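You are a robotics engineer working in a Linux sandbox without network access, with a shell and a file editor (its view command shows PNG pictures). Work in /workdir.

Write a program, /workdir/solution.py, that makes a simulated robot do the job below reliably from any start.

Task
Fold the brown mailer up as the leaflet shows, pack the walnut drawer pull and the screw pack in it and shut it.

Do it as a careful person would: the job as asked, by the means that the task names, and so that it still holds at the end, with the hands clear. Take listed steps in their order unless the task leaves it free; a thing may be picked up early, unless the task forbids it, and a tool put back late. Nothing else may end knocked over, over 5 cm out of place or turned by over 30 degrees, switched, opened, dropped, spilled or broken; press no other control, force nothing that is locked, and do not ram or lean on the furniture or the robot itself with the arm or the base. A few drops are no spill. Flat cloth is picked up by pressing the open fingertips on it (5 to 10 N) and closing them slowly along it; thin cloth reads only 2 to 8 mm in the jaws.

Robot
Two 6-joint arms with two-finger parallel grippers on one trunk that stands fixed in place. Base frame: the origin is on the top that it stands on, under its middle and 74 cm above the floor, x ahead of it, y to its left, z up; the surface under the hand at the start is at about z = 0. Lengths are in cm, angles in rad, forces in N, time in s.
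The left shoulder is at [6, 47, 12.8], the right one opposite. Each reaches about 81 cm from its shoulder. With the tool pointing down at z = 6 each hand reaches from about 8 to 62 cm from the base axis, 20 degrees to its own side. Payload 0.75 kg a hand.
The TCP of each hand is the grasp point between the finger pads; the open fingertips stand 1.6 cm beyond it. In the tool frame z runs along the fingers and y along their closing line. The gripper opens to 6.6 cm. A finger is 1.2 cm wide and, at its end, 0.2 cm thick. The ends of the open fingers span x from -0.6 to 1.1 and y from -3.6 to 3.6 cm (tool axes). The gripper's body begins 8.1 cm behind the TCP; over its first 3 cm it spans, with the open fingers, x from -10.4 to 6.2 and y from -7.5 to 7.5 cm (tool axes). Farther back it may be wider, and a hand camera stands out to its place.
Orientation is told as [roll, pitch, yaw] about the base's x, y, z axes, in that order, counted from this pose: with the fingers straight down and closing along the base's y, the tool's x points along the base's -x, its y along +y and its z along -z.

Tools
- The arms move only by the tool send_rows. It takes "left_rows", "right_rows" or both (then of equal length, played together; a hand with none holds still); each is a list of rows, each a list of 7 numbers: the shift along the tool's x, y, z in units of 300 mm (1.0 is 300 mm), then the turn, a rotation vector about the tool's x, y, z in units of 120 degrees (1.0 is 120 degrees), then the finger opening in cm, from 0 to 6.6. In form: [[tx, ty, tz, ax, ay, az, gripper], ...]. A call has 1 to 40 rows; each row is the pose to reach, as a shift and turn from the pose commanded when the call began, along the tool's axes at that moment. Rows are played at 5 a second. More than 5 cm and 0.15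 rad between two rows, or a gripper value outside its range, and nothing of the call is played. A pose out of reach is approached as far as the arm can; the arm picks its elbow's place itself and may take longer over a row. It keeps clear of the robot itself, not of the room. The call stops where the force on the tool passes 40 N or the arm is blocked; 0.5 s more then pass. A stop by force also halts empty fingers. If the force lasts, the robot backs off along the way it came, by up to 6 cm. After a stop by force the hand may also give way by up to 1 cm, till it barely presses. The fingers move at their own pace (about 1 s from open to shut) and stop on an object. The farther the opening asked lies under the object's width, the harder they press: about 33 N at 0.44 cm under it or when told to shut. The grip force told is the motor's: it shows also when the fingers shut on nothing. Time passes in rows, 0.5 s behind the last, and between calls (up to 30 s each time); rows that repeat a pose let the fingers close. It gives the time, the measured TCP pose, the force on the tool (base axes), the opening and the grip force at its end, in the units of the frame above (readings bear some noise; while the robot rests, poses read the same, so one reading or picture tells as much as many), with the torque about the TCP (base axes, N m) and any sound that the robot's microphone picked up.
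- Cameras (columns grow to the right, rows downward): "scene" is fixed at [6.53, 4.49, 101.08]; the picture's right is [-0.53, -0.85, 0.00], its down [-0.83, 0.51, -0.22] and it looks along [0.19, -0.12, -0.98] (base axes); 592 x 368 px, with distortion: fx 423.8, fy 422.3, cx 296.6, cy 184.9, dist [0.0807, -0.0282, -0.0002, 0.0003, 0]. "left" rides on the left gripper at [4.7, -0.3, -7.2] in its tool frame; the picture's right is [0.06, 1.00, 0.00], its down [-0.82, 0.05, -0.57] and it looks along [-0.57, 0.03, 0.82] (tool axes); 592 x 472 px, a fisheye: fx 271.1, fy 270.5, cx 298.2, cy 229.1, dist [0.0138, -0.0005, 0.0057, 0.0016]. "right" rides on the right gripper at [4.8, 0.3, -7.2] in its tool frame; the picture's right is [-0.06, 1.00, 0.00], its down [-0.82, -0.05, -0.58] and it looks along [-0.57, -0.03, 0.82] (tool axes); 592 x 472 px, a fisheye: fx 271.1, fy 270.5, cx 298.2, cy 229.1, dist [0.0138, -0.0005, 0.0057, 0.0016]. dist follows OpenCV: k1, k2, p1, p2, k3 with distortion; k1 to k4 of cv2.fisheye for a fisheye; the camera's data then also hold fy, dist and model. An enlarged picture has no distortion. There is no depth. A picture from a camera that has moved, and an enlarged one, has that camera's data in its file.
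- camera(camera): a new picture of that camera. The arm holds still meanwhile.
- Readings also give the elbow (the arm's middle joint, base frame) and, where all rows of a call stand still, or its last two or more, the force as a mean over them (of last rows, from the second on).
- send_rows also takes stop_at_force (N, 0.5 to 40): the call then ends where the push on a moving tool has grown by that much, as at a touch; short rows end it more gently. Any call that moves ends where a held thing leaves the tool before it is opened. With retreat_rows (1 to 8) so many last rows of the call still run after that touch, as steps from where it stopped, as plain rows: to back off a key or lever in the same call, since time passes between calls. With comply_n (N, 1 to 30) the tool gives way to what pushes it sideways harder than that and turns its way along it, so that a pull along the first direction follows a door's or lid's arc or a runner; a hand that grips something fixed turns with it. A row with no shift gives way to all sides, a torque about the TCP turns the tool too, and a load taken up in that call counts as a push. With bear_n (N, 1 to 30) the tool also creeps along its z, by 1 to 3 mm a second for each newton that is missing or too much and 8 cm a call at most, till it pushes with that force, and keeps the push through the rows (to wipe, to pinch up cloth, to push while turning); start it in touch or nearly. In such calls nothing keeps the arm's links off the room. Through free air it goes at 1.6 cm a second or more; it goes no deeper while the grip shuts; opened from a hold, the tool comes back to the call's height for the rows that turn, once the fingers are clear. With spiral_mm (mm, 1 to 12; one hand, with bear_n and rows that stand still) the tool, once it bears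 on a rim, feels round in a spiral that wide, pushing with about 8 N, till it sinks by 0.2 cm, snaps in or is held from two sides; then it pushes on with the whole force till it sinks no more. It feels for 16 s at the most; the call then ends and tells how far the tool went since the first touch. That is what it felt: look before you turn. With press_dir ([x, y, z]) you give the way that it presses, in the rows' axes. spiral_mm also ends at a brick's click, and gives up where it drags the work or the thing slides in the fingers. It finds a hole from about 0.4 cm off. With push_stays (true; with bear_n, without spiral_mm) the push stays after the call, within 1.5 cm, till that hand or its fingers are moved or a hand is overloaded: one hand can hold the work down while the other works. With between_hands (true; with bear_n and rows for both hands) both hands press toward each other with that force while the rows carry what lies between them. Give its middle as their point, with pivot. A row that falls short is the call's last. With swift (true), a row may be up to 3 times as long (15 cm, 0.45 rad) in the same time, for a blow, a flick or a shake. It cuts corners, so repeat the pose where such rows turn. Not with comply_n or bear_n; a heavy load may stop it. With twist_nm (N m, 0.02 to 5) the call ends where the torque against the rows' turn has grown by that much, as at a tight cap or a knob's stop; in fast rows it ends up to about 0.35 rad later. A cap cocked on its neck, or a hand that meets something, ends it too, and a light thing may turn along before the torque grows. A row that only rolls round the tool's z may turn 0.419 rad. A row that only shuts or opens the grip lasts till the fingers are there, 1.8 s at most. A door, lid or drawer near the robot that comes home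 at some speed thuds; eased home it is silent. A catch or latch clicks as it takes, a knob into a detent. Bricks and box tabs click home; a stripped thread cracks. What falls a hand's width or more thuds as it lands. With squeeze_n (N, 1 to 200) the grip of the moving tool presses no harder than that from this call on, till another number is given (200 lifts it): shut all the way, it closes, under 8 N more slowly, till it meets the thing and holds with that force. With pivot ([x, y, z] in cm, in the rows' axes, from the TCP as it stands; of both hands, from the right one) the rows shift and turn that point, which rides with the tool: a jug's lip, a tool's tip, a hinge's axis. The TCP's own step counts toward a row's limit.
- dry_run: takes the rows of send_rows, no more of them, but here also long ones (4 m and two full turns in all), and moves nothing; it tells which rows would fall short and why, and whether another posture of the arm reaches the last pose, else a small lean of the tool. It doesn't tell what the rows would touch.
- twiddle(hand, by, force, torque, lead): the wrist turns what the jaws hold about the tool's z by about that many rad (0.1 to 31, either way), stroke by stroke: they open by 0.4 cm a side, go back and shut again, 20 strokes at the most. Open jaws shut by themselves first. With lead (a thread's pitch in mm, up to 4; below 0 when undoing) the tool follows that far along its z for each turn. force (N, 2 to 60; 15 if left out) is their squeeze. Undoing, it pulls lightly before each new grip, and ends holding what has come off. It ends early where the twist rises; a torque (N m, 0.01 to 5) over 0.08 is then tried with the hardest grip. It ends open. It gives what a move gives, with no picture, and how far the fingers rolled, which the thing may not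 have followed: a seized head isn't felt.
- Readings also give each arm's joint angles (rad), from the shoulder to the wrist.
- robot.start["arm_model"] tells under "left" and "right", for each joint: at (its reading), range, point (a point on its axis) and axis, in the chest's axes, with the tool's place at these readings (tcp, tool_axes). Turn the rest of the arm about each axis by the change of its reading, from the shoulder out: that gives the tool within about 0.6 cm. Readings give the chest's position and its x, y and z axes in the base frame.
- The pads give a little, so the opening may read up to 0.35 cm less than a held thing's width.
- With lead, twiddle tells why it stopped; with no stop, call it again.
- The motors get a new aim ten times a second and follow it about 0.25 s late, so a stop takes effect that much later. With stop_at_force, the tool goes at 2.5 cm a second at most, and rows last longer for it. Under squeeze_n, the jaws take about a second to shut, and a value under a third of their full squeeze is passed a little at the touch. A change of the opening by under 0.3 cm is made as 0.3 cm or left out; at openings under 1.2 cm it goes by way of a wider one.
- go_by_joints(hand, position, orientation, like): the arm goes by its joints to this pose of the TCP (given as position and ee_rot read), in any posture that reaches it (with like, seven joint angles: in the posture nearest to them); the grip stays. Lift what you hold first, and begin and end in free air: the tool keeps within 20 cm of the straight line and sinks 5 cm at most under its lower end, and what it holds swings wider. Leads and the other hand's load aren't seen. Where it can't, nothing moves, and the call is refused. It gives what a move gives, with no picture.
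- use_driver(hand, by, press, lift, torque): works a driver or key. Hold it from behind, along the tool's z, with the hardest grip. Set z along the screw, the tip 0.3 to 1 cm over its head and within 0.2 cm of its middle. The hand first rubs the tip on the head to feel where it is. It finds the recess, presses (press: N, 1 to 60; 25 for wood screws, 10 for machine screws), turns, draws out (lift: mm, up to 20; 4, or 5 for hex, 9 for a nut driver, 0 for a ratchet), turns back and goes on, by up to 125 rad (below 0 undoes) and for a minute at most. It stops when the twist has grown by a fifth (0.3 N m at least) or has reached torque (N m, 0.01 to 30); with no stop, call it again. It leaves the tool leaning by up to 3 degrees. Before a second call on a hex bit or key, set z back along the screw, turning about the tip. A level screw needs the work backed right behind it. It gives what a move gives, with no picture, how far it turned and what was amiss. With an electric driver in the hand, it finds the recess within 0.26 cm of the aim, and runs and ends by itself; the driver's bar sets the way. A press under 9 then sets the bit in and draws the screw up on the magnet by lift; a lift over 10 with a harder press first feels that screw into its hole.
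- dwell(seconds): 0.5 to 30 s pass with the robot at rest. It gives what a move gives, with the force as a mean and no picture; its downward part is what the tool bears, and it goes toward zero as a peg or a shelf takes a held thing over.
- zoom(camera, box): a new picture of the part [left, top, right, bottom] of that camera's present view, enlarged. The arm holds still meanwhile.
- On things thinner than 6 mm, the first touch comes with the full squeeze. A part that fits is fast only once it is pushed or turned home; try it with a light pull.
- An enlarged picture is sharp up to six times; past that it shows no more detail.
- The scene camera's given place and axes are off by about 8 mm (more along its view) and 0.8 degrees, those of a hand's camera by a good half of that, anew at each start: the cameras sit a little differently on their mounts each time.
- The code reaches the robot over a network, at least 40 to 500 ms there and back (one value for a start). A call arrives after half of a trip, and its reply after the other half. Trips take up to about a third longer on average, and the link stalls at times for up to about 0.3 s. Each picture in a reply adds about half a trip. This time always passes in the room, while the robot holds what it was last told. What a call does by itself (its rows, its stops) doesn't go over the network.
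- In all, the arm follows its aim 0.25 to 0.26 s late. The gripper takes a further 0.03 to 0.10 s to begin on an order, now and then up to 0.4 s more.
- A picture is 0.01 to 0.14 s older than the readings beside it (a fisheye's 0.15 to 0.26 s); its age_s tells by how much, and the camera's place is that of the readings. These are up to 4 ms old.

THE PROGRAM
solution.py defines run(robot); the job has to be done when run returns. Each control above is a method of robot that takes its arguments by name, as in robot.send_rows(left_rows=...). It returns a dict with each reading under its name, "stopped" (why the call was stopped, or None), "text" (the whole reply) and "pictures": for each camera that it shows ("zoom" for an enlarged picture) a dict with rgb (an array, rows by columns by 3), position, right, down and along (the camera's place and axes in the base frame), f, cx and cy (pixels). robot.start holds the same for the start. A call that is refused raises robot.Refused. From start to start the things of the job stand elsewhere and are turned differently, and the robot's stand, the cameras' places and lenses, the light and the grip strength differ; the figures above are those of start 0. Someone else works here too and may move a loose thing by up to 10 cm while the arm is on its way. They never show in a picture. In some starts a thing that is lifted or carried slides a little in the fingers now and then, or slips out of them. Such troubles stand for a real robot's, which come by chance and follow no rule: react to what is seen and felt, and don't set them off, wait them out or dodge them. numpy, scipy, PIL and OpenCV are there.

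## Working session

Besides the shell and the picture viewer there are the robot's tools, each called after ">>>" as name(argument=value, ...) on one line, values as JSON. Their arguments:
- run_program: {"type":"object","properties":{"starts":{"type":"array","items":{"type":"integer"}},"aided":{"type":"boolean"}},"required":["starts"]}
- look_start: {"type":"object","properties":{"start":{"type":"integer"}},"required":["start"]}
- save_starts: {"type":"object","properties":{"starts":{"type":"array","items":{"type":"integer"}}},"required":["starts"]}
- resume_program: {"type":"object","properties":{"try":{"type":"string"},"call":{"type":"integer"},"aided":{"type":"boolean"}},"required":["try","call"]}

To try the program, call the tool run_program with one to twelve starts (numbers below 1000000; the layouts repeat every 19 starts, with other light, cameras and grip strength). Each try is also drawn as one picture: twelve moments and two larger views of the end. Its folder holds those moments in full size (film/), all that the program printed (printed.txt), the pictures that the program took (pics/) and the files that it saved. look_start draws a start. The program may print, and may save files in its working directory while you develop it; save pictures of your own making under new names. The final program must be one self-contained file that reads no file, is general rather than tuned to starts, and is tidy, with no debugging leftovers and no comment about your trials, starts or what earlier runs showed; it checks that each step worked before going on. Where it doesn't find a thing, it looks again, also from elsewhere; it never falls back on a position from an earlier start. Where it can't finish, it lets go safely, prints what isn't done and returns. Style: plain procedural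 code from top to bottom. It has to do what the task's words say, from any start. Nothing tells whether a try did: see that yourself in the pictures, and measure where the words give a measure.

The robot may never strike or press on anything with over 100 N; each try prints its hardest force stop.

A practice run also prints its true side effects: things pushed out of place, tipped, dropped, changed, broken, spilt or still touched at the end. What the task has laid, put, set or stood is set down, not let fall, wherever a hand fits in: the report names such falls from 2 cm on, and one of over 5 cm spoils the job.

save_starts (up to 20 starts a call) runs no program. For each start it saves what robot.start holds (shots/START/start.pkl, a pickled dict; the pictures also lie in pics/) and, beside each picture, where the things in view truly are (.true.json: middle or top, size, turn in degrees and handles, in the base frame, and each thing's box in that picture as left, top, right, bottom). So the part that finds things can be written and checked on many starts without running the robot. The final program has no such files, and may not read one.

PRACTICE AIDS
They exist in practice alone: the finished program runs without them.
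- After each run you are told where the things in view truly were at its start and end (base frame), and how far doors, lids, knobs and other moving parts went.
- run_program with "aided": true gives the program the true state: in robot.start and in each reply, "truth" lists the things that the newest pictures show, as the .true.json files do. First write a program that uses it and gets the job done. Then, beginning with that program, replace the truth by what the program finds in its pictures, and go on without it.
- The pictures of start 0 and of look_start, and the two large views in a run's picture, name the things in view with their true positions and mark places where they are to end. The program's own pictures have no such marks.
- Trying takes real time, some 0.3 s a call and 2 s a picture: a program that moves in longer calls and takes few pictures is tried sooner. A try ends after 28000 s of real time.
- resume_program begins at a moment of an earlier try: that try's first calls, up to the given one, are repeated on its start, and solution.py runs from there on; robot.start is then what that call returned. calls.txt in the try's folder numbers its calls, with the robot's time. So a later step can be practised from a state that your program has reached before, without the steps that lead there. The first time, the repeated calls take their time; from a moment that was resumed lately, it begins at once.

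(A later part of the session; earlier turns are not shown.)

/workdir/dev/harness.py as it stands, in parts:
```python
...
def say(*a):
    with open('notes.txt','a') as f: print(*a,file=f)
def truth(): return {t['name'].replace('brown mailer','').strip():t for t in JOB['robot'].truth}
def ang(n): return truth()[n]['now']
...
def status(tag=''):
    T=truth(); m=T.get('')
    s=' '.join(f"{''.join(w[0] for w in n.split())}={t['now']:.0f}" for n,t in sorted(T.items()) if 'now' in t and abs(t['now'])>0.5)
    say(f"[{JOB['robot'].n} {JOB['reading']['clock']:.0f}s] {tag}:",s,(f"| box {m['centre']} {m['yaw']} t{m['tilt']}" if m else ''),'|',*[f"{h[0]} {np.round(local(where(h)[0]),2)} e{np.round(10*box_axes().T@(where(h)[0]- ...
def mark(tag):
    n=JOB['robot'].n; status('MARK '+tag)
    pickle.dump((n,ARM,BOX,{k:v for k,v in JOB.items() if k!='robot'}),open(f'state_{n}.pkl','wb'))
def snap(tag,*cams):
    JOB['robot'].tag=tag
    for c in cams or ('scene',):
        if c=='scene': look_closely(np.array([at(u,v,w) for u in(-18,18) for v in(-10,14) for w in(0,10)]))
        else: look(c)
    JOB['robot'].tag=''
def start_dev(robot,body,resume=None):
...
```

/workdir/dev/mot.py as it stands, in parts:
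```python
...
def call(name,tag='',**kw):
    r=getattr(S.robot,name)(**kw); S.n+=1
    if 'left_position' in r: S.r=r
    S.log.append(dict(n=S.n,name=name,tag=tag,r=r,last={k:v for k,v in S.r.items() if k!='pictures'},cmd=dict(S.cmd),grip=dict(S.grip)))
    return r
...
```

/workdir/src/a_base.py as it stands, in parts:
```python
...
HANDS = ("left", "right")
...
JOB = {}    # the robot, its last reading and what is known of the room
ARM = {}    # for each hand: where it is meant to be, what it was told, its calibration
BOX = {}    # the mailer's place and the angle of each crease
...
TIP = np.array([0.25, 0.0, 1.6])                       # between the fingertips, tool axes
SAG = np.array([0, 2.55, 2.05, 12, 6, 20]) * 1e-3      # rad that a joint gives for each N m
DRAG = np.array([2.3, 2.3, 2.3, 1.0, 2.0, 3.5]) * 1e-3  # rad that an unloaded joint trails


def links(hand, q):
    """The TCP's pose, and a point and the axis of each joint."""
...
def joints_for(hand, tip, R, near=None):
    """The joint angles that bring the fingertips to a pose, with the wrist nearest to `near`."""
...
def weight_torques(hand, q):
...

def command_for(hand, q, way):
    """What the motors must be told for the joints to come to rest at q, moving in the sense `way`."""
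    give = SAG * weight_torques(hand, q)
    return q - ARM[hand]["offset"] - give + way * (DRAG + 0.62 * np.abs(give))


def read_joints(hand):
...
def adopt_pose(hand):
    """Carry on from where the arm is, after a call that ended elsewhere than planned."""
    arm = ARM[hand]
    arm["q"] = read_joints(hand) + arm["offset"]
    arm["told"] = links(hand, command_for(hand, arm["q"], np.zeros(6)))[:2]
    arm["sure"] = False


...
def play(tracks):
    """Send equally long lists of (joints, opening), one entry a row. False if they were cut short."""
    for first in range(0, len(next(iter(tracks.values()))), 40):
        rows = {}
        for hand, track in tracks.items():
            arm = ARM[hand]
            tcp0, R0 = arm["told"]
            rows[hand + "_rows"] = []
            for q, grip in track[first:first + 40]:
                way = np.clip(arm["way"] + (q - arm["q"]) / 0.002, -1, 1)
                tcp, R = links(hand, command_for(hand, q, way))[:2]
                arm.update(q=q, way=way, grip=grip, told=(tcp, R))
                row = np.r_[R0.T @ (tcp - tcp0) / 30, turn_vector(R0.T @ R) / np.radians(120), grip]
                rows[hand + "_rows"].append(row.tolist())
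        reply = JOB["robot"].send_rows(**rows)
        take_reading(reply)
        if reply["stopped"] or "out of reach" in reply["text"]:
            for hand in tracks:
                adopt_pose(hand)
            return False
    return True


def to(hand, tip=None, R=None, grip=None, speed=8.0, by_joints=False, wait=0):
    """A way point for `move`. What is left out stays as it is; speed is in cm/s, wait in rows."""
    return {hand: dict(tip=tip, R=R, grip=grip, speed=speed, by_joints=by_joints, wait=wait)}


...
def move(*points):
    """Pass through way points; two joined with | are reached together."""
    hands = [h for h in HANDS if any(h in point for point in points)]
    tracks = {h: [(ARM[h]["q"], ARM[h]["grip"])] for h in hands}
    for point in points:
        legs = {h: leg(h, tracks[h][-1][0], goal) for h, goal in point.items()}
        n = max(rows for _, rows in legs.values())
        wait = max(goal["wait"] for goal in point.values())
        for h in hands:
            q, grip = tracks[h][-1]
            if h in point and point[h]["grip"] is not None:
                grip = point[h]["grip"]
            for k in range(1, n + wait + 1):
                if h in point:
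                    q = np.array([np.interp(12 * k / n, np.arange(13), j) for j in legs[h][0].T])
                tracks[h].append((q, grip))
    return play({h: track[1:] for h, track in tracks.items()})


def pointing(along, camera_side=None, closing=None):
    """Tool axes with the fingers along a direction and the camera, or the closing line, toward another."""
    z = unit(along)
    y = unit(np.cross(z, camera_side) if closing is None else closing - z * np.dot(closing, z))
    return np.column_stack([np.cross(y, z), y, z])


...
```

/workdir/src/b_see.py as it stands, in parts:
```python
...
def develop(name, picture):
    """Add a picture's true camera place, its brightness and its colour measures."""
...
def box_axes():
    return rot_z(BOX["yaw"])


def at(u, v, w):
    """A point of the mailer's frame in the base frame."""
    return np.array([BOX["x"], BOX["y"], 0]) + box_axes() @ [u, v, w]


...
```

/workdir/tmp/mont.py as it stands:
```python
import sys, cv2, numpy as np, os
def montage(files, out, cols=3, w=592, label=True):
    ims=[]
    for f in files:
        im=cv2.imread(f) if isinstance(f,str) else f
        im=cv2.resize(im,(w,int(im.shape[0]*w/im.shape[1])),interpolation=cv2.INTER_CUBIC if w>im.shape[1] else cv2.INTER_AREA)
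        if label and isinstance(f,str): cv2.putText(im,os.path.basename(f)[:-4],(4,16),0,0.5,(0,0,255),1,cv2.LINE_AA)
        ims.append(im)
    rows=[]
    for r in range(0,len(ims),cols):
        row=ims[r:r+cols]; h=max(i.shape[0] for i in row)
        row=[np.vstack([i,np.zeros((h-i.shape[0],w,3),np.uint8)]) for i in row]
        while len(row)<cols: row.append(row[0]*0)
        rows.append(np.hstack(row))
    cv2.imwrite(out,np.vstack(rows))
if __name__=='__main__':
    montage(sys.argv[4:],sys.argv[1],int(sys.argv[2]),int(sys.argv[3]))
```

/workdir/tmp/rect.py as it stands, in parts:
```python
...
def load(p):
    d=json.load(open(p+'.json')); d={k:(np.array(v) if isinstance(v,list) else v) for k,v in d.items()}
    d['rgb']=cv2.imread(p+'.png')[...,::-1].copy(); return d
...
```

```bash
cd /workdir; cat runs/006_*/notes.txt
```

```text
True 2.369607763 19.60006247514555 -1.7984794397756758 -90.13575232256623 [-0.68  1.18 -0.29 -0.    0.01 -0.  ]
left [ 0.12  0.42 -0.24 -0.24  0.67  1.46] [-0.55  0.25  0.56] [-0.38  0.03  0.02]
right [ 0.2   0.92 -1.16 -1.05  2.51  0.3 ] [ 0.38 -0.22 -0.51] [0.05 0.06 0.05]
[20 30s] MARK surveyed:  | box [19.9, -1.8, 0.2] -90.0 t0 | l [-14.12   6.27   7.88] e[0 0 0] g6.59 r [14.23  6.18  7.95] e[-1  0  0] g6.59
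[22 36s] left z 0.6:  | box [19.9, -1.8, 0.2] -90.0 t0 | l [-6.93  2.88  0.62] e[ 1 -1  0] g0.00 r [14.18  6.26  7.97] e[-1  0  0] g6.59
   F [0.08, -0.91, 3.14]
[23 38s] left z 0.0:  | box [19.9, -1.9, 0.2] -90.0 t0 | l [-6.84  2.91  0.38] e[ 2 -1  4] g0.00 r [14.17  6.27  7.98] e[-1  0  0] g6.59
   F [0.05, 0.69, 8.15]
[24 39s] left z -0.6:  | box [20.0, -2.2, 0.2] -90.0 t0 | l [-6.59  3.    0.37] e[ 4  0 10] g0.00 r [14.16  6.28  7.98] e[-1  1  0] g6.59
   F [-1.32, 4.07, 16.65]
[25 41s] left z -1.2:  | box [20.1, -2.4, 0.2] -90.0 t0 | l [-6.34  3.13  0.36] e[ 7  1 16] g0.00 r [14.16  6.29  7.99] e[-1  1  0] g6.59
   F [-2.27, 7.31, 23.5]
[28 47s] right z 0.6:  | box [20.0, -1.7, 0.2] -90.0 t0 | l [-17.16   2.86  11.86] e[-2 -1 -1] g0.00 r [6.97 2.95 0.63] e[ 0 -1  0] g0.00
   F [1.32, 1.06, 3.67]
[29 49s] right z 0.0:  | box [20.0, -1.4, 0.2] -90.0 t0 | l [-17.18   2.87  11.87] e[-2 -1 -1] g0.00 r [6.74 3.05 0.48] e[-3  0  5] g0.00
   F [-0.5, -2.45, 12.23]
[30 50s] right z -0.6:  | box [20.1, -1.3, 0.2] -90.0 t0 | l [-17.18   2.89  11.88] e[-2 -1 -1] g0.00 r [6.57 3.11 0.47] e[-4  1 11] g0.00
   F [-2.64, -7.36, 20.57]
[31 52s] right z -1.2:  | box [20.3, -1.0, 0.2] -90.0 t0 | l [-17.18   2.89  11.9 ] e[-2 -1 -1] g0.00 r [6.29 3.24 0.47] e[-7  2 17] g0.00
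   F [-4.94, -11.39, 27.94]
True 2.206399621 22.745620913083886 2.1845766499341117 -79.3774348354407 [-0.03  1.   -0.64 -0.01 -0.01  0.  ]
left [-0.6   0.47 -0.46  2.22 -0.36 -1.4 ] [ 0.28 -0.01 -0.25] [ 0.01 -0.42 -0.06]
right [ 0.61  0.72 -0.93 -1.54 -0.09  0.91] [-0.39  0.11  0.63] [-0.01 -0.03  0.01]
[20 24s] MARK surveyed:  | box [22.4, 2.1, 0.2] -79.0 t0 | l [-14.18   7.31   7.62] e[0 0 0] g6.60 r [13.3   2.12  7.79] e[0 1 1] g6.60
[22 29s] left z 0.6:  | box [22.4, 2.1, 0.2] -79.0 t0 | l [-6.84  4.25  0.65] e[0 0 0] g0.00 r [13.26  2.17  7.81] e[-1  1  1] g6.60
   F [1.07, -1.19, 3.46]
[23 30s] left z 0.0:  | box [22.5, 1.9, 0.2] -79.0 t0 | l [-6.71  4.26  0.48] e[2 0 5] g0.00 r [13.26  2.17  7.82] e[-1  1  1] g6.60
   F [-0.53, 2.08, 11.28]
[24 31s] left z -0.6:  | box [22.6, 1.7, 0.2] -79.0 t0 | l [-6.45  4.32  0.45] e[ 4  0 10] g0.00 r [13.25  2.18  7.82] e[-1  1  1] g6.60
   F [-1.92, 5.65, 20.16]
[25 32s] left z -1.2:  | box [22.7, 1.5, 0.2] -79.0 t0 | l [-6.24  4.39  0.46] e[ 6  1 17] g0.00 r [13.24  2.19  7.82] e[-1  1  1] g6.60
   F [-4.23, 10.03, 28.76]
[28 38s] right z 0.6:  | box [22.5, 2.1, 0.2] -79.0 t0 | l [-16.65   6.15  12.04] e[1 0 0] g0.00 r [6.83 1.61 0.64] e[ 0 -1  0] g0.00
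   F [0.53, 1.38, 3.25]
[29 39s] right z 0.0:  | box [22.6, 2.2, 0.2] -79.0 t0 | l [-16.64   6.19  12.09] e[1 1 1] g0.00 r [6.65 1.73 0.51] e[-2  0  5] g0.00
   F [-0.34, -1.55, 10.5]
[30 40s] right z -0.6:  | box [22.7, 2.5, 0.2] -79.0 t0 | l [-16.63   6.21  12.12] e[1 1 1] g0.00 r [6.44 1.86 0.49] e[-4  1 11] g0.00
   F [-1.95, -5.48, 18.6]
[31 42s] right z -1.2:  | box [22.8, 2.8, 0.2] -79.0 t0 | l [-16.62   6.22  12.14] e[1 1 1] g0.00 r [6.21 2.02 0.5 ] e[-7  3 17] g0.00
   F [-2.61, -7.28, 24.27]
```

```bash
cd /workdir; cat > dev/off.py <<'EOF'
# offline access to the program's functions
import glob,sys
sys.path.insert(0,'/workdir/tmp')
for _f in sorted(glob.glob('/workdir/src/*.py'))+['/workdir/dev/harness.py']: exec(compile(open(_f).read(),_f,'exec'))
from mont import montage
def restore(e):
    ARM.clear(); ARM.update(copy.deepcopy(e['ARM'])); BOX.clear(); BOX.update(copy.deepcopy(e['BOX'])); JOB.update(copy.deepcopy(e['JOB'])); JOB['reading']=e['r'] if 'left_position' in e['r'] else e['reading']
def loadlog(d): return pickle.load(open(f'/workdir/runs/{d}/log.pkl','rb'))
def loadcam(d,e):
    restore(e); p=dict(e['pic']); p['rgb']=cv2.imread(f"/workdir/runs/{d}/{p['file']}")[...,::-1].copy(); return develop(e['kw']['camera'],p)
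def etruth(e): return {t['name'].replace('brown mailer','').strip():t for t in e['r'].get('truth',[])}
EOF
cat > tmp/an7.py <<'EOF'
exec(open('/workdir/dev/off.py').read())
for d in ('006_start6','006_start7'):
  L=loadlog(d)
  for h,ns in (('left',(23,25)),('right',(29,31))):
    o=[]
    for n in ns:
        e=L[n-1]; restore(e); q=read_joints(h); tcp,R=ARM[h]['told']; qc=joints_for(h,tcp+R@TIP,R,q); p,R,P,A=links(h,q)
        F=np.array(e['r'][h+'_mean force']); M=np.array(e['r'][h+'_moment'])
        o.append((qc-q,-(np.cross(A,(p-P)/100)@F),-A@M,F))
    dq=o[1][0]-o[0][0]; t=o[1][1]-o[0][1]; m=o[1][2]-o[0][2]; print(h,dq*1000,t,m,(t+m)/dq,o[1][3]-o[0][3])
EOF
python3 tmp/an7.py
```

```text
left [-0.44 21.49  7.3   2.72 -2.39  3.97] [-0.14  6.25  2.12  0.17 -0.18 -0.  ] [ 0.03 -0.18 -0.18 -0.03 -0.18 -0.  ] [239.8  282.21 264.57  50.31 151.51  -0.14] [-2.32  6.62 15.35]
right [ -3.92  25.48   6.47  15.53  -3.11 -23.35] [-0.17  5.62  0.9  -0.12 -0.67 -0.  ] [ 0.01 -0.15 -0.15 -0.04 -0.14 -0.05] [ 41.35 214.86 116.63 -10.45 260.69   2.18] [-4.44 -8.94 15.71]
left [ 1.16 24.12  6.39 -1.15 -4.03  6.35] [-0.2   6.48  1.81  0.2  -0.56 -0.  ] [ 0.02 -0.09 -0.09  0.05 -0.11  0.03] [-154.96  264.62  269.09 -218.58  167.22    5.03] [-3.7   7.95 17.48]
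right [-0.53 20.42  7.26 -2.77 -1.22 -3.  ] [ 0.17  5.86  2.05 -0.2  -0.22 -0.  ] [-0.01 -0.11 -0.11  0.04 -0.1   0.  ] [-307.74  281.11  266.88   57.67  261.29   -0.1 ] [-2.27 -5.73 13.77]
```

```bash
cd /workdir; python3 - <<'EOF'
import re
p='src/a_base.py'; s=open(p).read()
s=s.replace('''DRAG = np.array([2.3, 2.3, 2.3, 1.0, 2.0, 3.5]) * 1e-3  # rad that an unloaded joint trails
''','''DRAG = np.array([2.3, 2.3, 2.3, 1.0, 2.0, 3.5]) * 1e-3  # rad that an unloaded joint trails
STIFFNESS = np.array([220, 265, 240, 80, 120, 30])      # N m for each rad
''')
s=s.replace('''def command_for(hand, q, way):
    """What the motors must be told for the joints to come to rest at q, moving in the sense `way`."""
    give = SAG * weight_torques(hand, q)
    return q - ARM[hand]["offset"] - give + way * (DRAG + 0.62 * np.abs(give))
''','''def lead_for(hand, q, push):
    """How far the motors must be told beyond q for the fingertips to push with that force."""
    tcp, R, points, axes = links(hand, q)
    return np.cross(axes, tcp + R @ TIP - points) @ push / 100 / STIFFNESS


def command_for(hand, q, way, lead=0.0):
    """What the motors must be told for the joints to come to rest at q, moving in the sense `way`."""
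    give = SAG * weight_torques(hand, q) - lead
    return q - ARM[hand]["offset"] - give + way * (DRAG + 0.62 * np.abs(give))
''')
s=s.replace('''    arm["told"] = links(hand, command_for(hand, arm["q"], np.zeros(6)))[:2]
    arm["sure"] = False
''','''    arm.update(told=links(hand, command_for(hand, arm["q"], np.zeros(6)))[:2], push=np.zeros(3), sure=False)
''')
s=s.replace('''lists of (joints, opening), one''','''lists of (joints, opening, push), one''')
s=s.replace('''            for q, grip in track[first:first + 40]:
                way = np.clip(arm["way"] + (q - arm["q"]) / 0.002, -1, 1)
                tcp, R = links(hand, command_for(hand, q, way))[:2]
                arm.update(q=q, way=way, grip=grip, told=(tcp, R))
''','''            for q, grip, push in track[first:first + 40]:
                lead = lead_for(hand, q, push)
                change = q + lead - arm["q"] - lead_for(hand, arm["q"], arm["push"])
                way = np.clip(arm["way"] + change / 0.002, -1, 1)
                tcp, R = links(hand, command_for(hand, q, way, lead))[:2]
                arm.update(q=q, way=way, grip=grip, push=push, told=(tcp, R))
''')
s=s.replace('''def to(hand, tip=None, R=None, grip=None, speed=8.0, by_joints=False, wait=0):
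    """A way point for `move`. What is left out stays as it is; speed is in cm/s, wait in rows."""
    return {hand: dict(tip=tip, R=R, grip=grip, speed=speed, by_joints=by_joints, wait=wait)}
''','''def to(hand, tip=None, R=None, grip=None, speed=8.0, by_joints=False, wait=0, push=(0, 0, 0)):
    """A way point for `move`. A pose or grip left out stays; speed is in cm/s, wait in rows, push in N."""
    return {hand: dict(tip=tip, R=R, grip=grip, speed=speed, by_joints=by_joints, wait=wait, push=np.array(push, float))}
''')
s=s.replace('''    tracks = {h: [(ARM[h]["q"], ARM[h]["grip"])] for h in hands}''','''    tracks = {h: [(ARM[h]["q"], ARM[h]["grip"], ARM[h]["push"])] for h in hands}''')
s=s.replace('''            q, grip = tracks[h][-1]
''','''            q, grip, push = q0, _, push0 = tracks[h][-1]
''').replace('q, grip, push = q0, _, push0 = tracks[h][-1]','q, grip, push = _, _, push0 = tracks[h][-1]')
s=s.replace('''                tracks[h].append((q, grip))''','''                    push = push0 + (point[h]["push"] - push0) * min(1, k / n)
                tracks[h].append((q, grip, push))''')
open(p,'w').write(s)
EOF
cat > dev/e.py <<'EOF'
def way(u,v,w): return box_axes()@np.array([u,v,w],float)
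def body(robot):
    for h in HANDS: ARM[h]['push']=np.zeros(3)
    L,Rr='left','right'
    Rh=pointing(way(0.5,0,-1),way(-1,0,0))
    e=np.radians(62); Rs=pointing(way(-np.cos(e),0,-np.sin(e)),way(1,0,0))
    move(to(L,at(-5,0,3),Rh,0,speed=15,by_joints=True)|to(Rr,at(22.5,2.8,3),Rs,0,speed=15,by_joints=True))
    say(ARM[L]['q'],ARM[Rr]['q'])
    move(to(L,at(-5,0,0.5),speed=4)|to(Rr,at(22,2.8,0.22),speed=4),to(L,push=(0,0,-18))|to(Rr,push=(0,0,-1),wait=1)); status('down')
    move(to(Rr,at(20.6,2.8,0.22),speed=2,push=(0,0,-1))); status('near'); snap('near',Rr)
    move(to(Rr,at(19.8,2.8,0.22),speed=2,push=way(-3,0,-1))); status('in'); snap('in',Rr)
    move(to(Rr,at(19.6,2.8,1.0),speed=2,push=way(-3,0,0))); status('up1')
    move(to(Rr,at(19.4,2.8,2.0),speed=2,push=way(-3,0,0))); status('up2'); snap('up2',Rr,'scene')
    mark('a')
def run(robot): start_dev(robot,body,'/workdir/runs/006_start7/state_20.pkl')
EOF
./mk dev/e.py; cat > see <<'EOF'
#!/bin/bash
# see [cols [width]] : notes of the newest run, and a montage of its pictures
cd /workdir; d=$(ls -d runs/* | tail -1); echo $d; cat $d/notes.txt; ls $d/p/*.png >/dev/null 2>&1 && python3 tmp/mont.py tmp/a.png ${1:-4} ${2:-400} $(ls $d/p/*.png | tail -${3:-12})
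EOF
chmod +x see
```

```text
(no output)
```

>>> resume_program(try="006_start7", call=20, aided=true)

```text
start 7: the program ran to its end; ended at 33 s after 10 calls; force stops 0; side effects: order box is still touched; picture: runs/007_start7/film.png
truly, at the start (base frame, cm): brown mailer middle [22.4, 2.1, 0.2], turned -79.0 degrees; walnut drawer pull middle [21.8, -26.9, 1.3], turned -45.0 degrees; brown mailer inside top [22.8, 2.2, 0.3], turned -79.0 degrees; screw pack middle [35.0, -23.5, 1.1], turned -108.0 degrees; brown mailer lid middle [37.6, 4.9, 0.2], turned to -0.0 degrees (shut 90.0, open 0.0); brown mailer back wall middle [30.1, 3.5, 0.2], turned to -0.0 degrees (shut 90.0, open 0.0); brown mailer right lid wing middle [39.5, -5.0, 0.2], turned to 0.0 degrees (shut 90.0, open 0.0); brown mailer right back ear middle [32.0, -7.5, 0.2], turned to 0.0 degrees (shut 90.0, open 0.0); brown mailer tuck flap middle [44.7, 6.3, 0.2], turned to -0.0 degrees (shut 90.0, open 0.0); brown mailer left lid wing middle [35.8, 14.9, 0.2], turned to 0.0 degrees (shut 90.0, open 0.0); brown mailer left back ear middle [27.9, 14.5, 0.2], turned to 0.0 degrees (shut 90.0, open 0.0); brown mailer right outer wall middle [24.6, -9.7, 0.2], turned to -0.0 degrees (shut 90.0, open 0.0); brown mailer right wall top middle [25.2, -12.7, 0.2], turned to -0.0 degrees (shut 90.0, open 0.0); brown mailer left outer wall middle [20.2, 13.9, 0.2], turned to -0.0 degrees (shut 90.0, open 0.0); brown mailer right inner wall middle [25.7, -15.5, 0.2], turned to 0.0 degrees (shut 90.0, open 0.0); mailer leaflet middle [61.2, 6.6, 13.3], turned -93.0 degrees
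truly, at the end (base frame, cm): brown mailer middle [22.4, 2.1, 0.2], turned -79.0 degrees; walnut drawer pull middle [21.8, -26.9, 1.3], turned -45.0 degrees; brown mailer inside top [22.8, 2.2, 0.3], turned -79.0 degrees; screw pack middle [35.0, -23.5, 1.1], turned -108.0 degrees; brown mailer right inner wall middle [25.7, -15.5, 0.2], turned to 0.1 degrees (shut 90.0, open 0.0); brown mailer left outer wall middle [20.2, 13.9, 0.2], turned to 0.0 degrees (shut 90.0, open 0.0); brown mailer right wall top middle [25.2, -12.6, 0.2], turned to -0.1 degrees (shut 90.0, open 0.0); brown mailer right outer wall middle [24.6, -9.7, 0.2], turned to 0.0 degrees (shut 90.0, open 0.0); brown mailer left wall top middle [19.6, 16.8, 0.2], turned to -0.0 degrees (shut 90.0, open 0.0); brown mailer left back ear middle [27.8, 14.5, 0.2], turned to 0.0 degrees (shut 90.0, open 0.0); brown mailer left front ear middle [12.8, 11.7, 0.2], turned to 0.0 degrees (shut 90.0, open 0.0); brown mailer back wall middle [30.1, 3.5, 0.2], turned to 0.0 degrees (shut 90.0, open 0.0); brown mailer front wall middle [14.8, 0.7, 0.2], turned to 0.0 degrees (shut 90.0, open 0.0); brown mailer right back ear middle [32.0, -7.5, 0.2], turned to 0.0 degrees (shut 90.0, open 0.0); brown mailer left inner wall middle [19.1, 19.7, 0.2], turned to -0.0 degrees (shut 90.0, open 0.0); brown mailer right front ear middle [16.9, -10.4, 0.2], turned to -0.0 degrees (shut 90.0, open 0.0)
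truly, parts that move: brown mailer lid turns from 90 (shut) to 0 (open) degrees: -0 at the start, -0 to -0 on the way, -0 at the end; brown mailer back wall turns from 90 (shut) to 0 (open) degrees: -0 at the start, -0 to -0 on the way, 0 at the end; brown mailer right lid wing turns from 90 (shut) to 0 (open) degrees: 0 at the start, 0 to 0 on the way, 0 at the end; brown mailer right back ear turns from 90 (shut) to 0 (open) degrees: 0 at the start, 0 to 0 on the way, 0 at the end; brown mailer tuck flap turns from 90 (shut) to 0 (open) degrees: -0 at the start, -0 to -0 on the way, -0 at the end; brown mailer left lid wing turns from 90 (shut) to 0 (open) degrees: 0 at the start, 0 to 0 on the way, 0 at the end; brown mailer left back ear turns from 90 (shut) to 0 (open) degrees: 0 at the start, 0 to 0 on the way, 0 at the end; brown mailer right outer wall turns from 90 (shut) to 0 (open) degrees: -0 at the start, -0 to -0 on the way, 0 at the end
```

```bash
cd /workdir; ./see
```

```text
runs/007_start7
[-1.14  0.16  2.1  -0.26  0.44  0.45] [ 0.61  0.09  2.21  0.68  0.75 -1.63]
[22 28s] down:  | box [22.4, 2.1, 0.2] -79.0 t0 | l [-5.09 -0.08  0.52] e[-1 -1  0] g0.00 r [21.98  2.75  0.31] e[0 0 1] g0.00
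[23 29s] near:  | box [22.4, 2.1, 0.2] -79.0 t0 | l [-5.1  -0.07  0.51] e[-1 -1  0] g0.00 r [21.46  3.12  0.31] e[9 3 1] g0.00
[25 30s] in:  | box [22.4, 2.1, 0.2] -79.0 t0 | l [-5.1  -0.07  0.51] e[-1 -1  0] g0.00 r [20.31  3.21  0.33] e[5 4 1] g0.00
[27 32s] up1:  | box [22.4, 2.1, 0.2] -79.0 t0 | l [-5.1  -0.07  0.51] e[-1 -1  0] g0.00 r [19.37  2.7   1.12] e[-2 -1  1] g0.00
[28 33s] up2:  | box [22.4, 2.1, 0.2] -79.0 t0 | l [-5.11 -0.07  0.51] e[-1 -1  0] g0.00 r [19.17  2.82  2.13] e[-2  0  1] g0.00
[30 33s] MARK a:  | box [22.4, 2.1, 0.2] -79.0 t0 | l [-5.11 -0.07  0.51] e[-1 -1  0] g0.00 r [19.17  2.82  2.13] e[-2  0  1] g0.00
```

View /workdir/tmp/a.png

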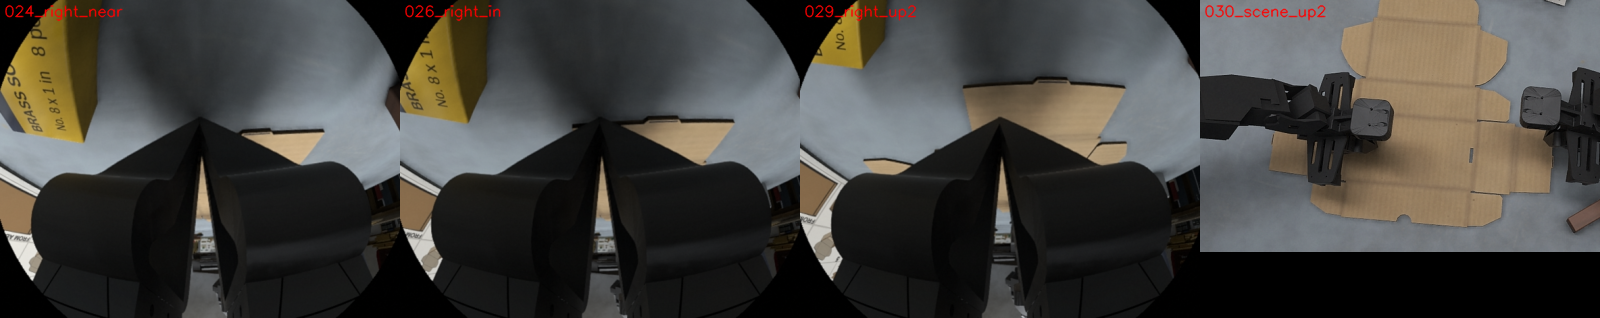

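```bash
cd /workdir; cat > dev/e.py <<'EOF'
def way(u,v,w): return box_axes()@np.array([u,v,w],float)
def body(robot):
    for h in HANDS: ARM[h]['push']=np.zeros(3)
    L,Rr='left','right'
    Rh=pointing(way(0.5,0,-1),way(-1,0,0))
    move(to(L,at(-5,0,3),Rh,0,speed=15,by_joints=True),to(L,at(-5,0,0.5),speed=4),to(L,push=(0,0,-18)))
    for el,g in ((52,0),(40,6.6),(70,4)):
        e=np.radians(el); Rs=pointing(way(-np.cos(e),0,-np.sin(e)),way(0,-1,0))
        sg=-np.sign(Rs[2,1]); o=-Rs[:,1]*sg*(g/2+(0.1 if g else 0))
        move(to(Rr,at(22.5,2.8,3)+o,Rs,g,speed=15,by_joints=True,wait=3)); say(el,g,ARM[Rr]['q'],box_axes().T@o)
        move(to(Rr,at(21.2,2.8,0.0)+o,speed=4,wait=1)); status('down')
        move(to(Rr,at(21.0,2.8,0.15)+o,speed=2),to(Rr,at(20.0,2.8,0.15)+o,speed=2,push=way(-3,0,0))); status('in'); snap('in',Rr)
        move(to(Rr,at(19.9,2.8,0.6)+o,speed=2,push=way(-3,0,0))); status('up0')
        move(to(Rr,at(19.6,2.8,1.5)+o,speed=2,push=way(-3,0,0))); status('up1'); snap('up',Rr)
        move(to(Rr,at(23,2.8,2.0)+o,speed=4)); status('out')
def run(robot): start_dev(robot,body,'/workdir/runs/006_start7/state_20.pkl')
EOF
./mk dev/e.py
```

```text
(no output)
```

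>>> resume_program(try="006_start7", call=20, aided=true)

```text
start 7: the program ran to its end; ended at 57 s after 25 calls; force stops 0; side effects: order box is still touched; picture: runs/008_start7/film.png
truly, at the start (base frame, cm): brown mailer middle [22.4, 2.1, 0.2], turned -79.0 degrees; walnut drawer pull middle [21.8, -26.9, 1.3], turned -45.0 degrees; brown mailer inside top [22.8, 2.2, 0.3], turned -79.0 degrees; screw pack middle [35.0, -23.5, 1.1], turned -108.0 degrees; brown mailer lid middle [37.6, 4.9, 0.2], turned to -0.0 degrees (shut 90.0, open 0.0); brown mailer back wall middle [30.1, 3.5, 0.2], turned to -0.0 degrees (shut 90.0, open 0.0); brown mailer right lid wing middle [39.5, -5.0, 0.2], turned to 0.0 degrees (shut 90.0, open 0.0); brown mailer right back ear middle [32.0, -7.5, 0.2], turned to 0.0 degrees (shut 90.0, open 0.0); brown mailer tuck flap middle [44.7, 6.3, 0.2], turned to -0.0 degrees (shut 90.0, open 0.0); brown mailer left lid wing middle [35.8, 14.9, 0.2], turned to 0.0 degrees (shut 90.0, open 0.0); brown mailer left back ear middle [27.9, 14.5, 0.2], turned to 0.0 degrees (shut 90.0, open 0.0); brown mailer right outer wall middle [24.6, -9.7, 0.2], turned to -0.0 degrees (shut 90.0, open 0.0); brown mailer right wall top middle [25.2, -12.7, 0.2], turned to -0.0 degrees (shut 90.0, open 0.0); brown mailer left outer wall middle [20.2, 13.9, 0.2], turned to -0.0 degrees (shut 90.0, open 0.0); brown mailer right inner wall middle [25.7, -15.5, 0.2], turned to 0.0 degrees (shut 90.0, open 0.0); mailer leaflet middle [61.2, 6.6, 13.3], turned -93.0 degrees
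truly, at the end (base frame, cm): brown mailer middle [22.5, 2.2, 0.2], turned -78.0 degrees; walnut drawer pull middle [21.8, -26.9, 1.3], turned -45.0 degrees; brown mailer inside top [22.9, 2.3, 0.3], turned -78.0 degrees; screw pack middle [35.0, -23.5, 1.1], turned -108.0 degrees; brown mailer right inner wall middle [26.1, -15.3, 0.2], turned to 0.8 degrees (shut 90.0, open 0.0); brown mailer left outer wall middle [20.1, 14.0, 0.2], turned to 0.1 degrees (shut 90.0, open 0.0); brown mailer right wall top middle [25.5, -12.5, 0.2], turned to 0.7 degrees (shut 90.0, open 0.0); brown mailer left wall top middle [19.5, 16.9, 0.2], turned to -0.0 degrees (shut 90.0, open 0.0); brown mailer left back ear middle [27.8, 14.7, 0.2], turned to 0.0 degrees (shut 90.0, open 0.0); brown mailer left front ear middle [12.8, 11.7, 0.2], turned to 0.0 degrees (shut 90.0, open 0.0); brown mailer back wall middle [30.2, 3.8, 0.2], turned to 0.0 degrees (shut 90.0, open 0.0); brown mailer front wall middle [14.9, 0.6, 0.2], turned to 0.0 degrees (shut 90.0, open 0.0); brown mailer right outer wall middle [24.9, -9.6, 0.2], turned to 0.1 degrees (shut 90.0, open 0.0); brown mailer left inner wall middle [18.9, 19.7, 0.2], turned to -0.0 degrees (shut 90.0, open 0.0); brown mailer right back ear middle [32.3, -7.3, 0.2], turned to 0.0 degrees (shut 90.0, open 0.0); brown mailer right front ear middle [17.3, -10.3, 0.2], turned to -0.0 degrees (shut 90.0, open 0.0)
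truly, parts that move: brown mailer lid turns from 90 (shut) to 0 (open) degrees: -0 at the start, -0 to -0 on the way, -0 at the end; brown mailer back wall turns from 90 (shut) to 0 (open) degrees: -0 at the start, -0 to -0 on the way, 0 at the end; brown mailer right lid wing turns from 90 (shut) to 0 (open) degrees: 0 at the start, 0 to 0 on the way, 0 at the end; brown mailer right back ear turns from 90 (shut) to 0 (open) degrees: 0 at the start, 0 to 0 on the way, 0 at the end; brown mailer tuck flap turns from 90 (shut) to 0 (open) degrees: -0 at the start, -0 to -0 on the way, -0 at the end; brown mailer left lid wing turns from 90 (shut) to 0 (open) degrees: 0 at the start, 0 to 0 on the way, 0 at the end; brown mailer left back ear turns from 90 (shut) to 0 (open) degrees: 0 at the start, 0 to 0 on the way, 0 at the end; brown mailer right outer wall turns from 90 (shut) to 0 (open) degrees: -0 at the start, -0 to 2.7 on the way, 0.1 at the end
```

```bash
cd /workdir; ./see 3 500
```

```text
runs/008_start7
52 0 [ 0.51  0.12  2.27  0.97  0.79 -0.4 ] [0. 0. 0.]
[23 33s] down:  | box [22.4, 2.1, 0.2] -79.0 t0 | l [-5.12 -0.02  0.5 ] e[-1  0  0] g0.00 r [21.27  2.71  0.05] e[ 1 -1  0] g0.00
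[24 34s] in:  | box [22.4, 2.1, 0.2] -79.0 t0 | l [-5.14  0.01  0.5 ] e[-1  0  0] g0.00 r [20.46  2.9   0.17] e[5 1 0] g0.00
[26 36s] up0: riw=1 rwt=1 | box [22.4, 2.1, 0.2] -79.0 t0 | l [-5.15  0.01  0.5 ] e[-1  0  0] g0.00 r [20.38  2.95  0.49] e[ 5  1 -1] g0.00
[27 37s] up1: riw=5 rwt=5 | box [22.5, 2.1, 0.2] -79.0 t0 | l [-5.16  0.01  0.5 ] e[-2  0  0] g0.00 r [20.29  2.98  1.27] e[ 7  2 -2] g0.00
[29 38s] out: riw=1 | box [22.5, 2.1, 0.2] -79.0 t0 | l [-5.16  0.01  0.5 ] e[-2  0  0] g0.00 r [22.91  2.82  2.04] e[-1  0  0] g0.00
40 6.6 [ 0.47  0.13  2.28  1.22  0.9  -0.61] [-2.19  0.    2.6 ]
[31 42s] down: riw=1 | box [22.5, 2.1, 0.2] -79.0 t0 | l [-5.19  0.01  0.5 ] e[-2  0  0] g0.00 r [19.06  2.8   2.69] e[0 0 1] g6.58
[32 43s] in:  | box [22.5, 2.1, 0.2] -79.0 t0 | l [-5.19  0.01  0.5 ] e[-2  0  0] g0.00 r [18.2   2.81  2.68] e[ 4  0 -1] g6.60
[34 44s] up0: row=1 | box [22.5, 2.2, 0.2] -79.0 t0 | l [-5.2   0.01  0.5 ] e[-2  0  0] g0.00 r [18.17  2.83  2.97] e[ 5  0 -2] g6.60
[35 46s] up1: riw=4 row=2 rwt=4 | box [22.5, 2.2, 0.2] -79.0 t0 | l [-5.21  0.02  0.5 ] e[-2  0  0] g0.00 r [18.07  2.91  3.78] e[ 7  1 -3] g6.60
[37 47s] out: riw=1 rwt=1 | box [22.5, 2.2, 0.2] -79.0 t0 | l [-5.22  0.02  0.5 ] e[-2  0  0] g0.00 r [20.79  2.85  4.65] e[0 1 0] g6.60
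70 4 [0.73 0.12 2.1  0.42 0.79 0.27] [-1.97 -0.    0.72]
[39 52s] down: riw=1 rwt=1 | box [22.5, 2.2, 0.2] -79.0 t0 | l [-5.22  0.01  0.5 ] e[-2  0  0] g0.00 r [19.27  2.83  0.76] e[0 0 0] g4.00
[40 53s] in:  | box [22.5, 2.2, 0.2] -79.0 t0 | l [-5.22  0.01  0.5 ] e[-2  0  0] g0.00 r [18.3   2.9   0.74] e[ 3  1 -1] g4.07
[42 54s] up0: row=2 | box [22.5, 2.2, 0.2] -79.0 t0 | l [-5.22  0.01  0.5 ] e[-2  0  0] g0.00 r [18.29  2.9   1.15] e[ 4  1 -2] g4.07
[43 55s] up1: riw=4 row=3 rwt=4 | box [22.5, 2.2, 0.2] -78.0 t0 | l [-5.23  0.03  0.5 ] e[-2  0  0] g0.00 r [18.2   2.93  1.96] e[ 6  1 -3] g4.09
[45 57s] out: riw=1 rwt=1 | box [22.5, 2.2, 0.2] -78.0 t0 | l [-5.23  0.03  0.5 ] e[-2  0  0] g0.00 r [21.    2.81  2.73] e[0 0 0] g4.00
```

```bash
cd /workdir; cat > dev/e.py <<'EOF'
def way(u,v,w): return box_axes()@np.array([u,v,w],float)
def body(robot):
    for h in HANDS: ARM[h]['push']=np.zeros(3)
    L,Rr='left','right'
    Rh=pointing(way(0.6,0,-1),way(-1,0,0))
    e=np.radians(55); Rs=pointing(way(-np.cos(e),0,-np.sin(e)),way(0,-1,0))
    for name,hu,v,ln,hv in (('right back ear',9.0,7.3,4.66,7.8),('right lid wing',8.22,16.6,4.33,16)):
        P=lambda r,a: at(hu+r*np.cos(np.radians(a)),v,0.15+r*np.sin(np.radians(a)))
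        D=lambda a: way(np.cos(np.radians(a)),0,np.sin(np.radians(a)))
        move(to(L,at(-6,hv,3),Rh,0,speed=15,by_joints=True)|to(Rr,at(hu+ln+2,v,3),Rs,0,speed=15,by_joints=True),to(L,at(-6,hv,0.5),speed=4),to(L,push=(0,0,-18)))
        move(to(Rr,P(ln+0.9,-1),speed=4),to(Rr,P(ln-0.2,0),speed=2,push=-3*D(0))); status('in')
        move(*[to(Rr,P(ln-0.2,a),speed=3,push=-3*D(a)) for a in (10,20,30,40)]); status('40'); snap('40',Rr)
        move(to(Rr,P(ln+2,20))); status('rest')
        for A in (60,90,120,150,170):
            move(to(Rr,P(ln+2,3)),to(Rr,P(3,8)),*[to(Rr,P(3,a),speed=5) for a in np.linspace(20,A-5,8)]); status(f'{A}')
            move(*[to(Rr,P(r,a),speed=8) for r,a in zip(np.linspace(3,ln+2,6),np.linspace(A-15,10,6))]); status('   rest')
        JOB['robot'].dwell(seconds=5); status('   5s'); snap('end')
        move(to(L,at(-6,hv,8))|to(Rr,at(hu+ln+3,v,8)))
    status('end'); JOB['robot'].dwell(seconds=20); status('   20s')
def run(robot): start_dev(robot,body,'/workdir/runs/006_start7/state_20.pkl')
EOF
./mk dev/e.py
```

```text
(no output)
```

>>> resume_program(try="006_start7", call=20, aided=true)

```text
start 7: the program ran to its end; ended at 134 s after 37 calls; force stops 0; side effects: none; picture: runs/009_start7/film.png
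truly, at the start (base frame, cm): brown mailer middle [22.4, 2.1, 0.2], turned -79.0 degrees; walnut drawer pull middle [21.8, -26.9, 1.3], turned -45.0 degrees; brown mailer inside top [22.8, 2.2, 0.3], turned -79.0 degrees; screw pack middle [35.0, -23.5, 1.1], turned -108.0 degrees; brown mailer lid middle [37.6, 4.9, 0.2], turned to -0.0 degrees (shut 90.0, open 0.0); brown mailer back wall middle [30.1, 3.5, 0.2], turned to -0.0 degrees (shut 90.0, open 0.0); brown mailer right lid wing middle [39.5, -5.0, 0.2], turned to 0.0 degrees (shut 90.0, open 0.0); brown mailer right back ear middle [32.0, -7.5, 0.2], turned to 0.0 degrees (shut 90.0, open 0.0); brown mailer tuck flap middle [44.7, 6.3, 0.2], turned to -0.0 degrees (shut 90.0, open 0.0); brown mailer left lid wing middle [35.8, 14.9, 0.2], turned to 0.0 degrees (shut 90.0, open 0.0); brown mailer left back ear middle [27.9, 14.5, 0.2], turned to 0.0 degrees (shut 90.0, open 0.0); brown mailer right outer wall middle [24.6, -9.7, 0.2], turned to -0.0 degrees (shut 90.0, open 0.0); brown mailer right wall top middle [25.2, -12.7, 0.2], turned to -0.0 degrees (shut 90.0, open 0.0); brown mailer left outer wall middle [20.2, 13.9, 0.2], turned to -0.0 degrees (shut 90.0, open 0.0); brown mailer right inner wall middle [25.7, -15.5, 0.2], turned to 0.0 degrees (shut 90.0, open 0.0); mailer leaflet middle [61.2, 6.6, 13.3], turned -93.0 degrees
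truly, at the end (base frame, cm): brown mailer middle [21.7, 2.8, 0.2], turned -78.0 degrees; walnut drawer pull middle [21.8, -26.9, 1.3], turned -45.0 degrees; brown mailer inside top [22.1, 2.9, 0.3], turned -78.0 degrees; screw pack middle [35.0, -23.5, 1.1], turned -108.0 degrees; brown mailer left lid wing middle [34.8, 15.9, 0.2], turned to 0.3 degrees (shut 90.0, open 0.0); brown mailer lid middle [36.8, 6.0, 0.2], turned to -0.0 degrees (shut 90.0, open 0.0); brown mailer right lid wing middle [39.0, -3.9, 0.2], turned to 0.1 degrees (shut 90.0, open 0.0); brown mailer tuck flap middle [43.9, 7.5, 0.2], turned to 0.2 degrees (shut 90.0, open 0.0); brown mailer back wall middle [29.3, 4.4, 0.2], turned to -0.0 degrees (shut 90.0, open 0.0); brown mailer left back ear middle [26.9, 15.4, 0.2], turned to 0.3 degrees (shut 90.0, open 0.0); brown mailer right back ear middle [31.5, -6.6, 0.2], turned to 1.0 degrees (shut 90.0, open 0.0); brown mailer right inner wall middle [25.4, -14.7, 0.2], turned to -0.0 degrees (shut 90.0, open 0.0); brown mailer right wall top middle [24.8, -11.9, 0.2], turned to -0.0 degrees (shut 90.0, open 0.0); brown mailer right outer wall middle [24.2, -8.9, 0.2], turned to 0.1 degrees (shut 90.0, open 0.0); brown mailer left outer wall middle [19.2, 14.5, 0.2], turned to 0.0 degrees (shut 90.0, open 0.0); brown mailer left wall top middle [18.6, 17.5, 0.2], turned to -0.0 degrees (shut 90.0, open 0.0)
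truly, parts that move: brown mailer lid turns from 90 (shut) to 0 (open) degrees: -0 at the start, -0 to 0.1 on the way, -0 at the end; brown mailer back wall turns from 90 (shut) to 0 (open) degrees: -0 at the start, -0 to -0 on the way, -0 at the end; brown mailer right lid wing turns from 90 (shut) to 0 (open) degrees: 0 at the start, 0 to 0.1 on the way, 0.1 at the end; brown mailer right back ear turns from 90 (shut) to 0 (open) degrees: 0 at the start, 0 to 1.1 on the way, 1 at the end; brown mailer tuck flap turns from 90 (shut) to 0 (open) degrees: -0 at the start, -0 to 0.2 on the way, 0.2 at the end; brown mailer left lid wing turns from 90 (shut) to 0 (open) degrees: 0 at the start, 0 to 0.3 on the way, 0.3 at the end; brown mailer left back ear turns from 90 (shut) to 0 (open) degrees: 0 at the start, 0 to 0.3 on the way, 0.3 at the end; brown mailer right outer wall turns from 90 (shut) to 0 (open) degrees: -0 at the start, -0 to 0.1 on the way, 0.1 at the end
```

```bash
cd /workdir; ./see 4 400 | cut -c1-200 | sed 's/| l .* g0.00 r/| r/'
```

```text
runs/009_start7
[22 31s] in:  | box [22.4, 2.1, 0.2] -79.0 t0 | r [13.79  7.51  0.04] e[ 3  2 -1] g0.00
[23 33s] 40: rbe=1 | box [22.4, 2.1, 0.2] -79.0 t0 | r [12.27  7.02  2.82] e[-1 -3 -2] g0.00
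[25 34s] rest: rbe=1 | box [22.4, 2.1, 0.2] -79.0 t0 | r [15.27  7.51  2.47] e[0 2 0] g0.00
[26 37s] 60: rbe=1 | box [22.4, 2.1, 0.2] -79.0 t0 | r [10.72  7.32  2.67] e[0 0 1] g0.00
[27 39s]    rest: rbe=1 | box [22.4, 2.1, 0.2] -79.0 t0 | r [15.66  7.26  1.21] e[ 1  0 -1] g0.00
[28 42s] 90: rbe=1 | box [22.4, 2.1, 0.2] -79.0 t0 | r [9.33 7.24 3.1 ] e[ 1 -1  0] g0.00
[29 44s]    rest: rbe=1 | box [22.4, 2.1, 0.2] -79.0 t0 | r [15.5   7.3   1.32] e[-1  0  0] g0.00
[30 47s] 120: rbe=1 | box [22.4, 2.1, 0.2] -79.0 t0 | r [7.79 7.22 2.87] e[ 1 -1  0] g0.00
[31 49s]    rest: rbe=1 | box [22.4, 2.1, 0.2] -79.0 t0 | r [15.53  7.28  1.4 ] e[0 0 1] g0.00
[32 52s] 150: rbe=1 | box [22.4, 2.1, 0.2] -79.0 t0 | r [6.55 7.12 1.82] e[ 0 -2 -1] g0.00
[33 55s]    rest: rbe=1 | box [22.4, 2.1, 0.2] -79.0 t0 | r [15.62  7.3   1.34] e[1 0 0] g0.00
[34 59s] 170: rbe=1 | box [22.4, 2.1, 0.2] -79.0 t0 | r [6.19 7.3  0.95] e[1 0 0] g0.00
[35 62s]    rest: rbe=1 | box [22.4, 2.1, 0.2] -79.0 t0 | r [15.65  7.28  1.35] e[1 0 0] g0.00
[36 62s]    5s: rbe=1 | box [22.4, 2.1, 0.2] -79.0 t0 | r [15.65  7.28  1.35] e[1 0 0] g0.00
[40 74s] in: rbe=1 | box [22.0, 2.5, 0.2] -79.0 t0 | r [11.95 16.46  0.22] e[-4 -1  1] g0.00
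[41 76s] 40: rbe=1 | box [22.0, 2.5, 0.2] -79.0 t0 | r [11.17 16.24  2.5 ] e[-2 -4 -3] g0.00
[43 78s] rest: rbe=1 | box [22.0, 2.5, 0.2] -79.0 t0 | r [14.26 16.6   2.37] e[1 0 1] g0.00
[44 81s] 60: rbe=1 | box [22.0, 2.5, 0.2] -79.0 t0 | r [ 9.99 16.54  2.53] e[ 0 -1 -1] g0.00
[45 83s]    rest: rbe=1 | box [22.0, 2.5, 0.2] -79.0 t0 | r [14.54 16.65  1.26] e[1 0 0] g0.00
[46 86s] 90: rbe=1 | box [22.0, 2.5, 0.2] -79.0 t0 | r [ 8.48 16.61  3.05] e[ 0  0 -1] g0.00
[47 88s]    rest: rbe=1 | box [22.0, 2.5, 0.2] -79.0 t0 | r [14.52 16.64  1.36] e[1 0 1] g0.00
[48 90s] 120: rbe=1 | box [22.0, 2.5, 0.2] -79.0 t0 | r [ 6.95 16.63  2.8 ] e[ 0  0 -1] g0.00
[49 93s]    rest: rbe=1 | box [22.0, 2.5, 0.2] -79.0 t0 | r [14.51 16.6   1.26] e[1 0 0] g0.00
[50 96s] 150: rbe=1 | box [22.0, 2.5, 0.2] -79.0 t0 | r [ 5.76 16.58  1.76] e[ 0  0 -1] g0.00
[51 98s]    rest: rbe=1 | box [22.0, 2.5, 0.2] -79.0 t0 | r [14.59 16.66  1.25] e[1 1 0] g0.00
[52 103s] 170: rbe=1 | box [22.0, 2.5, 0.2] -79.0 t0 | r [ 5.34 16.61  0.92] e[0 0 0] g0.00
[53 106s]    rest: rbe=1 | box [22.0, 2.5, 0.2] -79.0 t0 | r [14.49 16.61  1.25] e[0 0 0] g0.00
[54 106s]    5s: rbe=1 | box [22.0, 2.5, 0.2] -79.0 t0 | r [14.49 16.61  1.25] e[0 0 0] g0.00
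[56 113s] end: rbe=1 | box [21.7, 2.8, 0.2] -78.0 t0 | r [15.56 16.64  7.9 ] e[ 0  0 -1] g0.00
[57 113s]    20s: rbe=1 | box [21.7, 2.8, 0.2] -78.0 t0 | r [15.56 16.64  7.9 ] e[ 0  0 -1] g0.00
```

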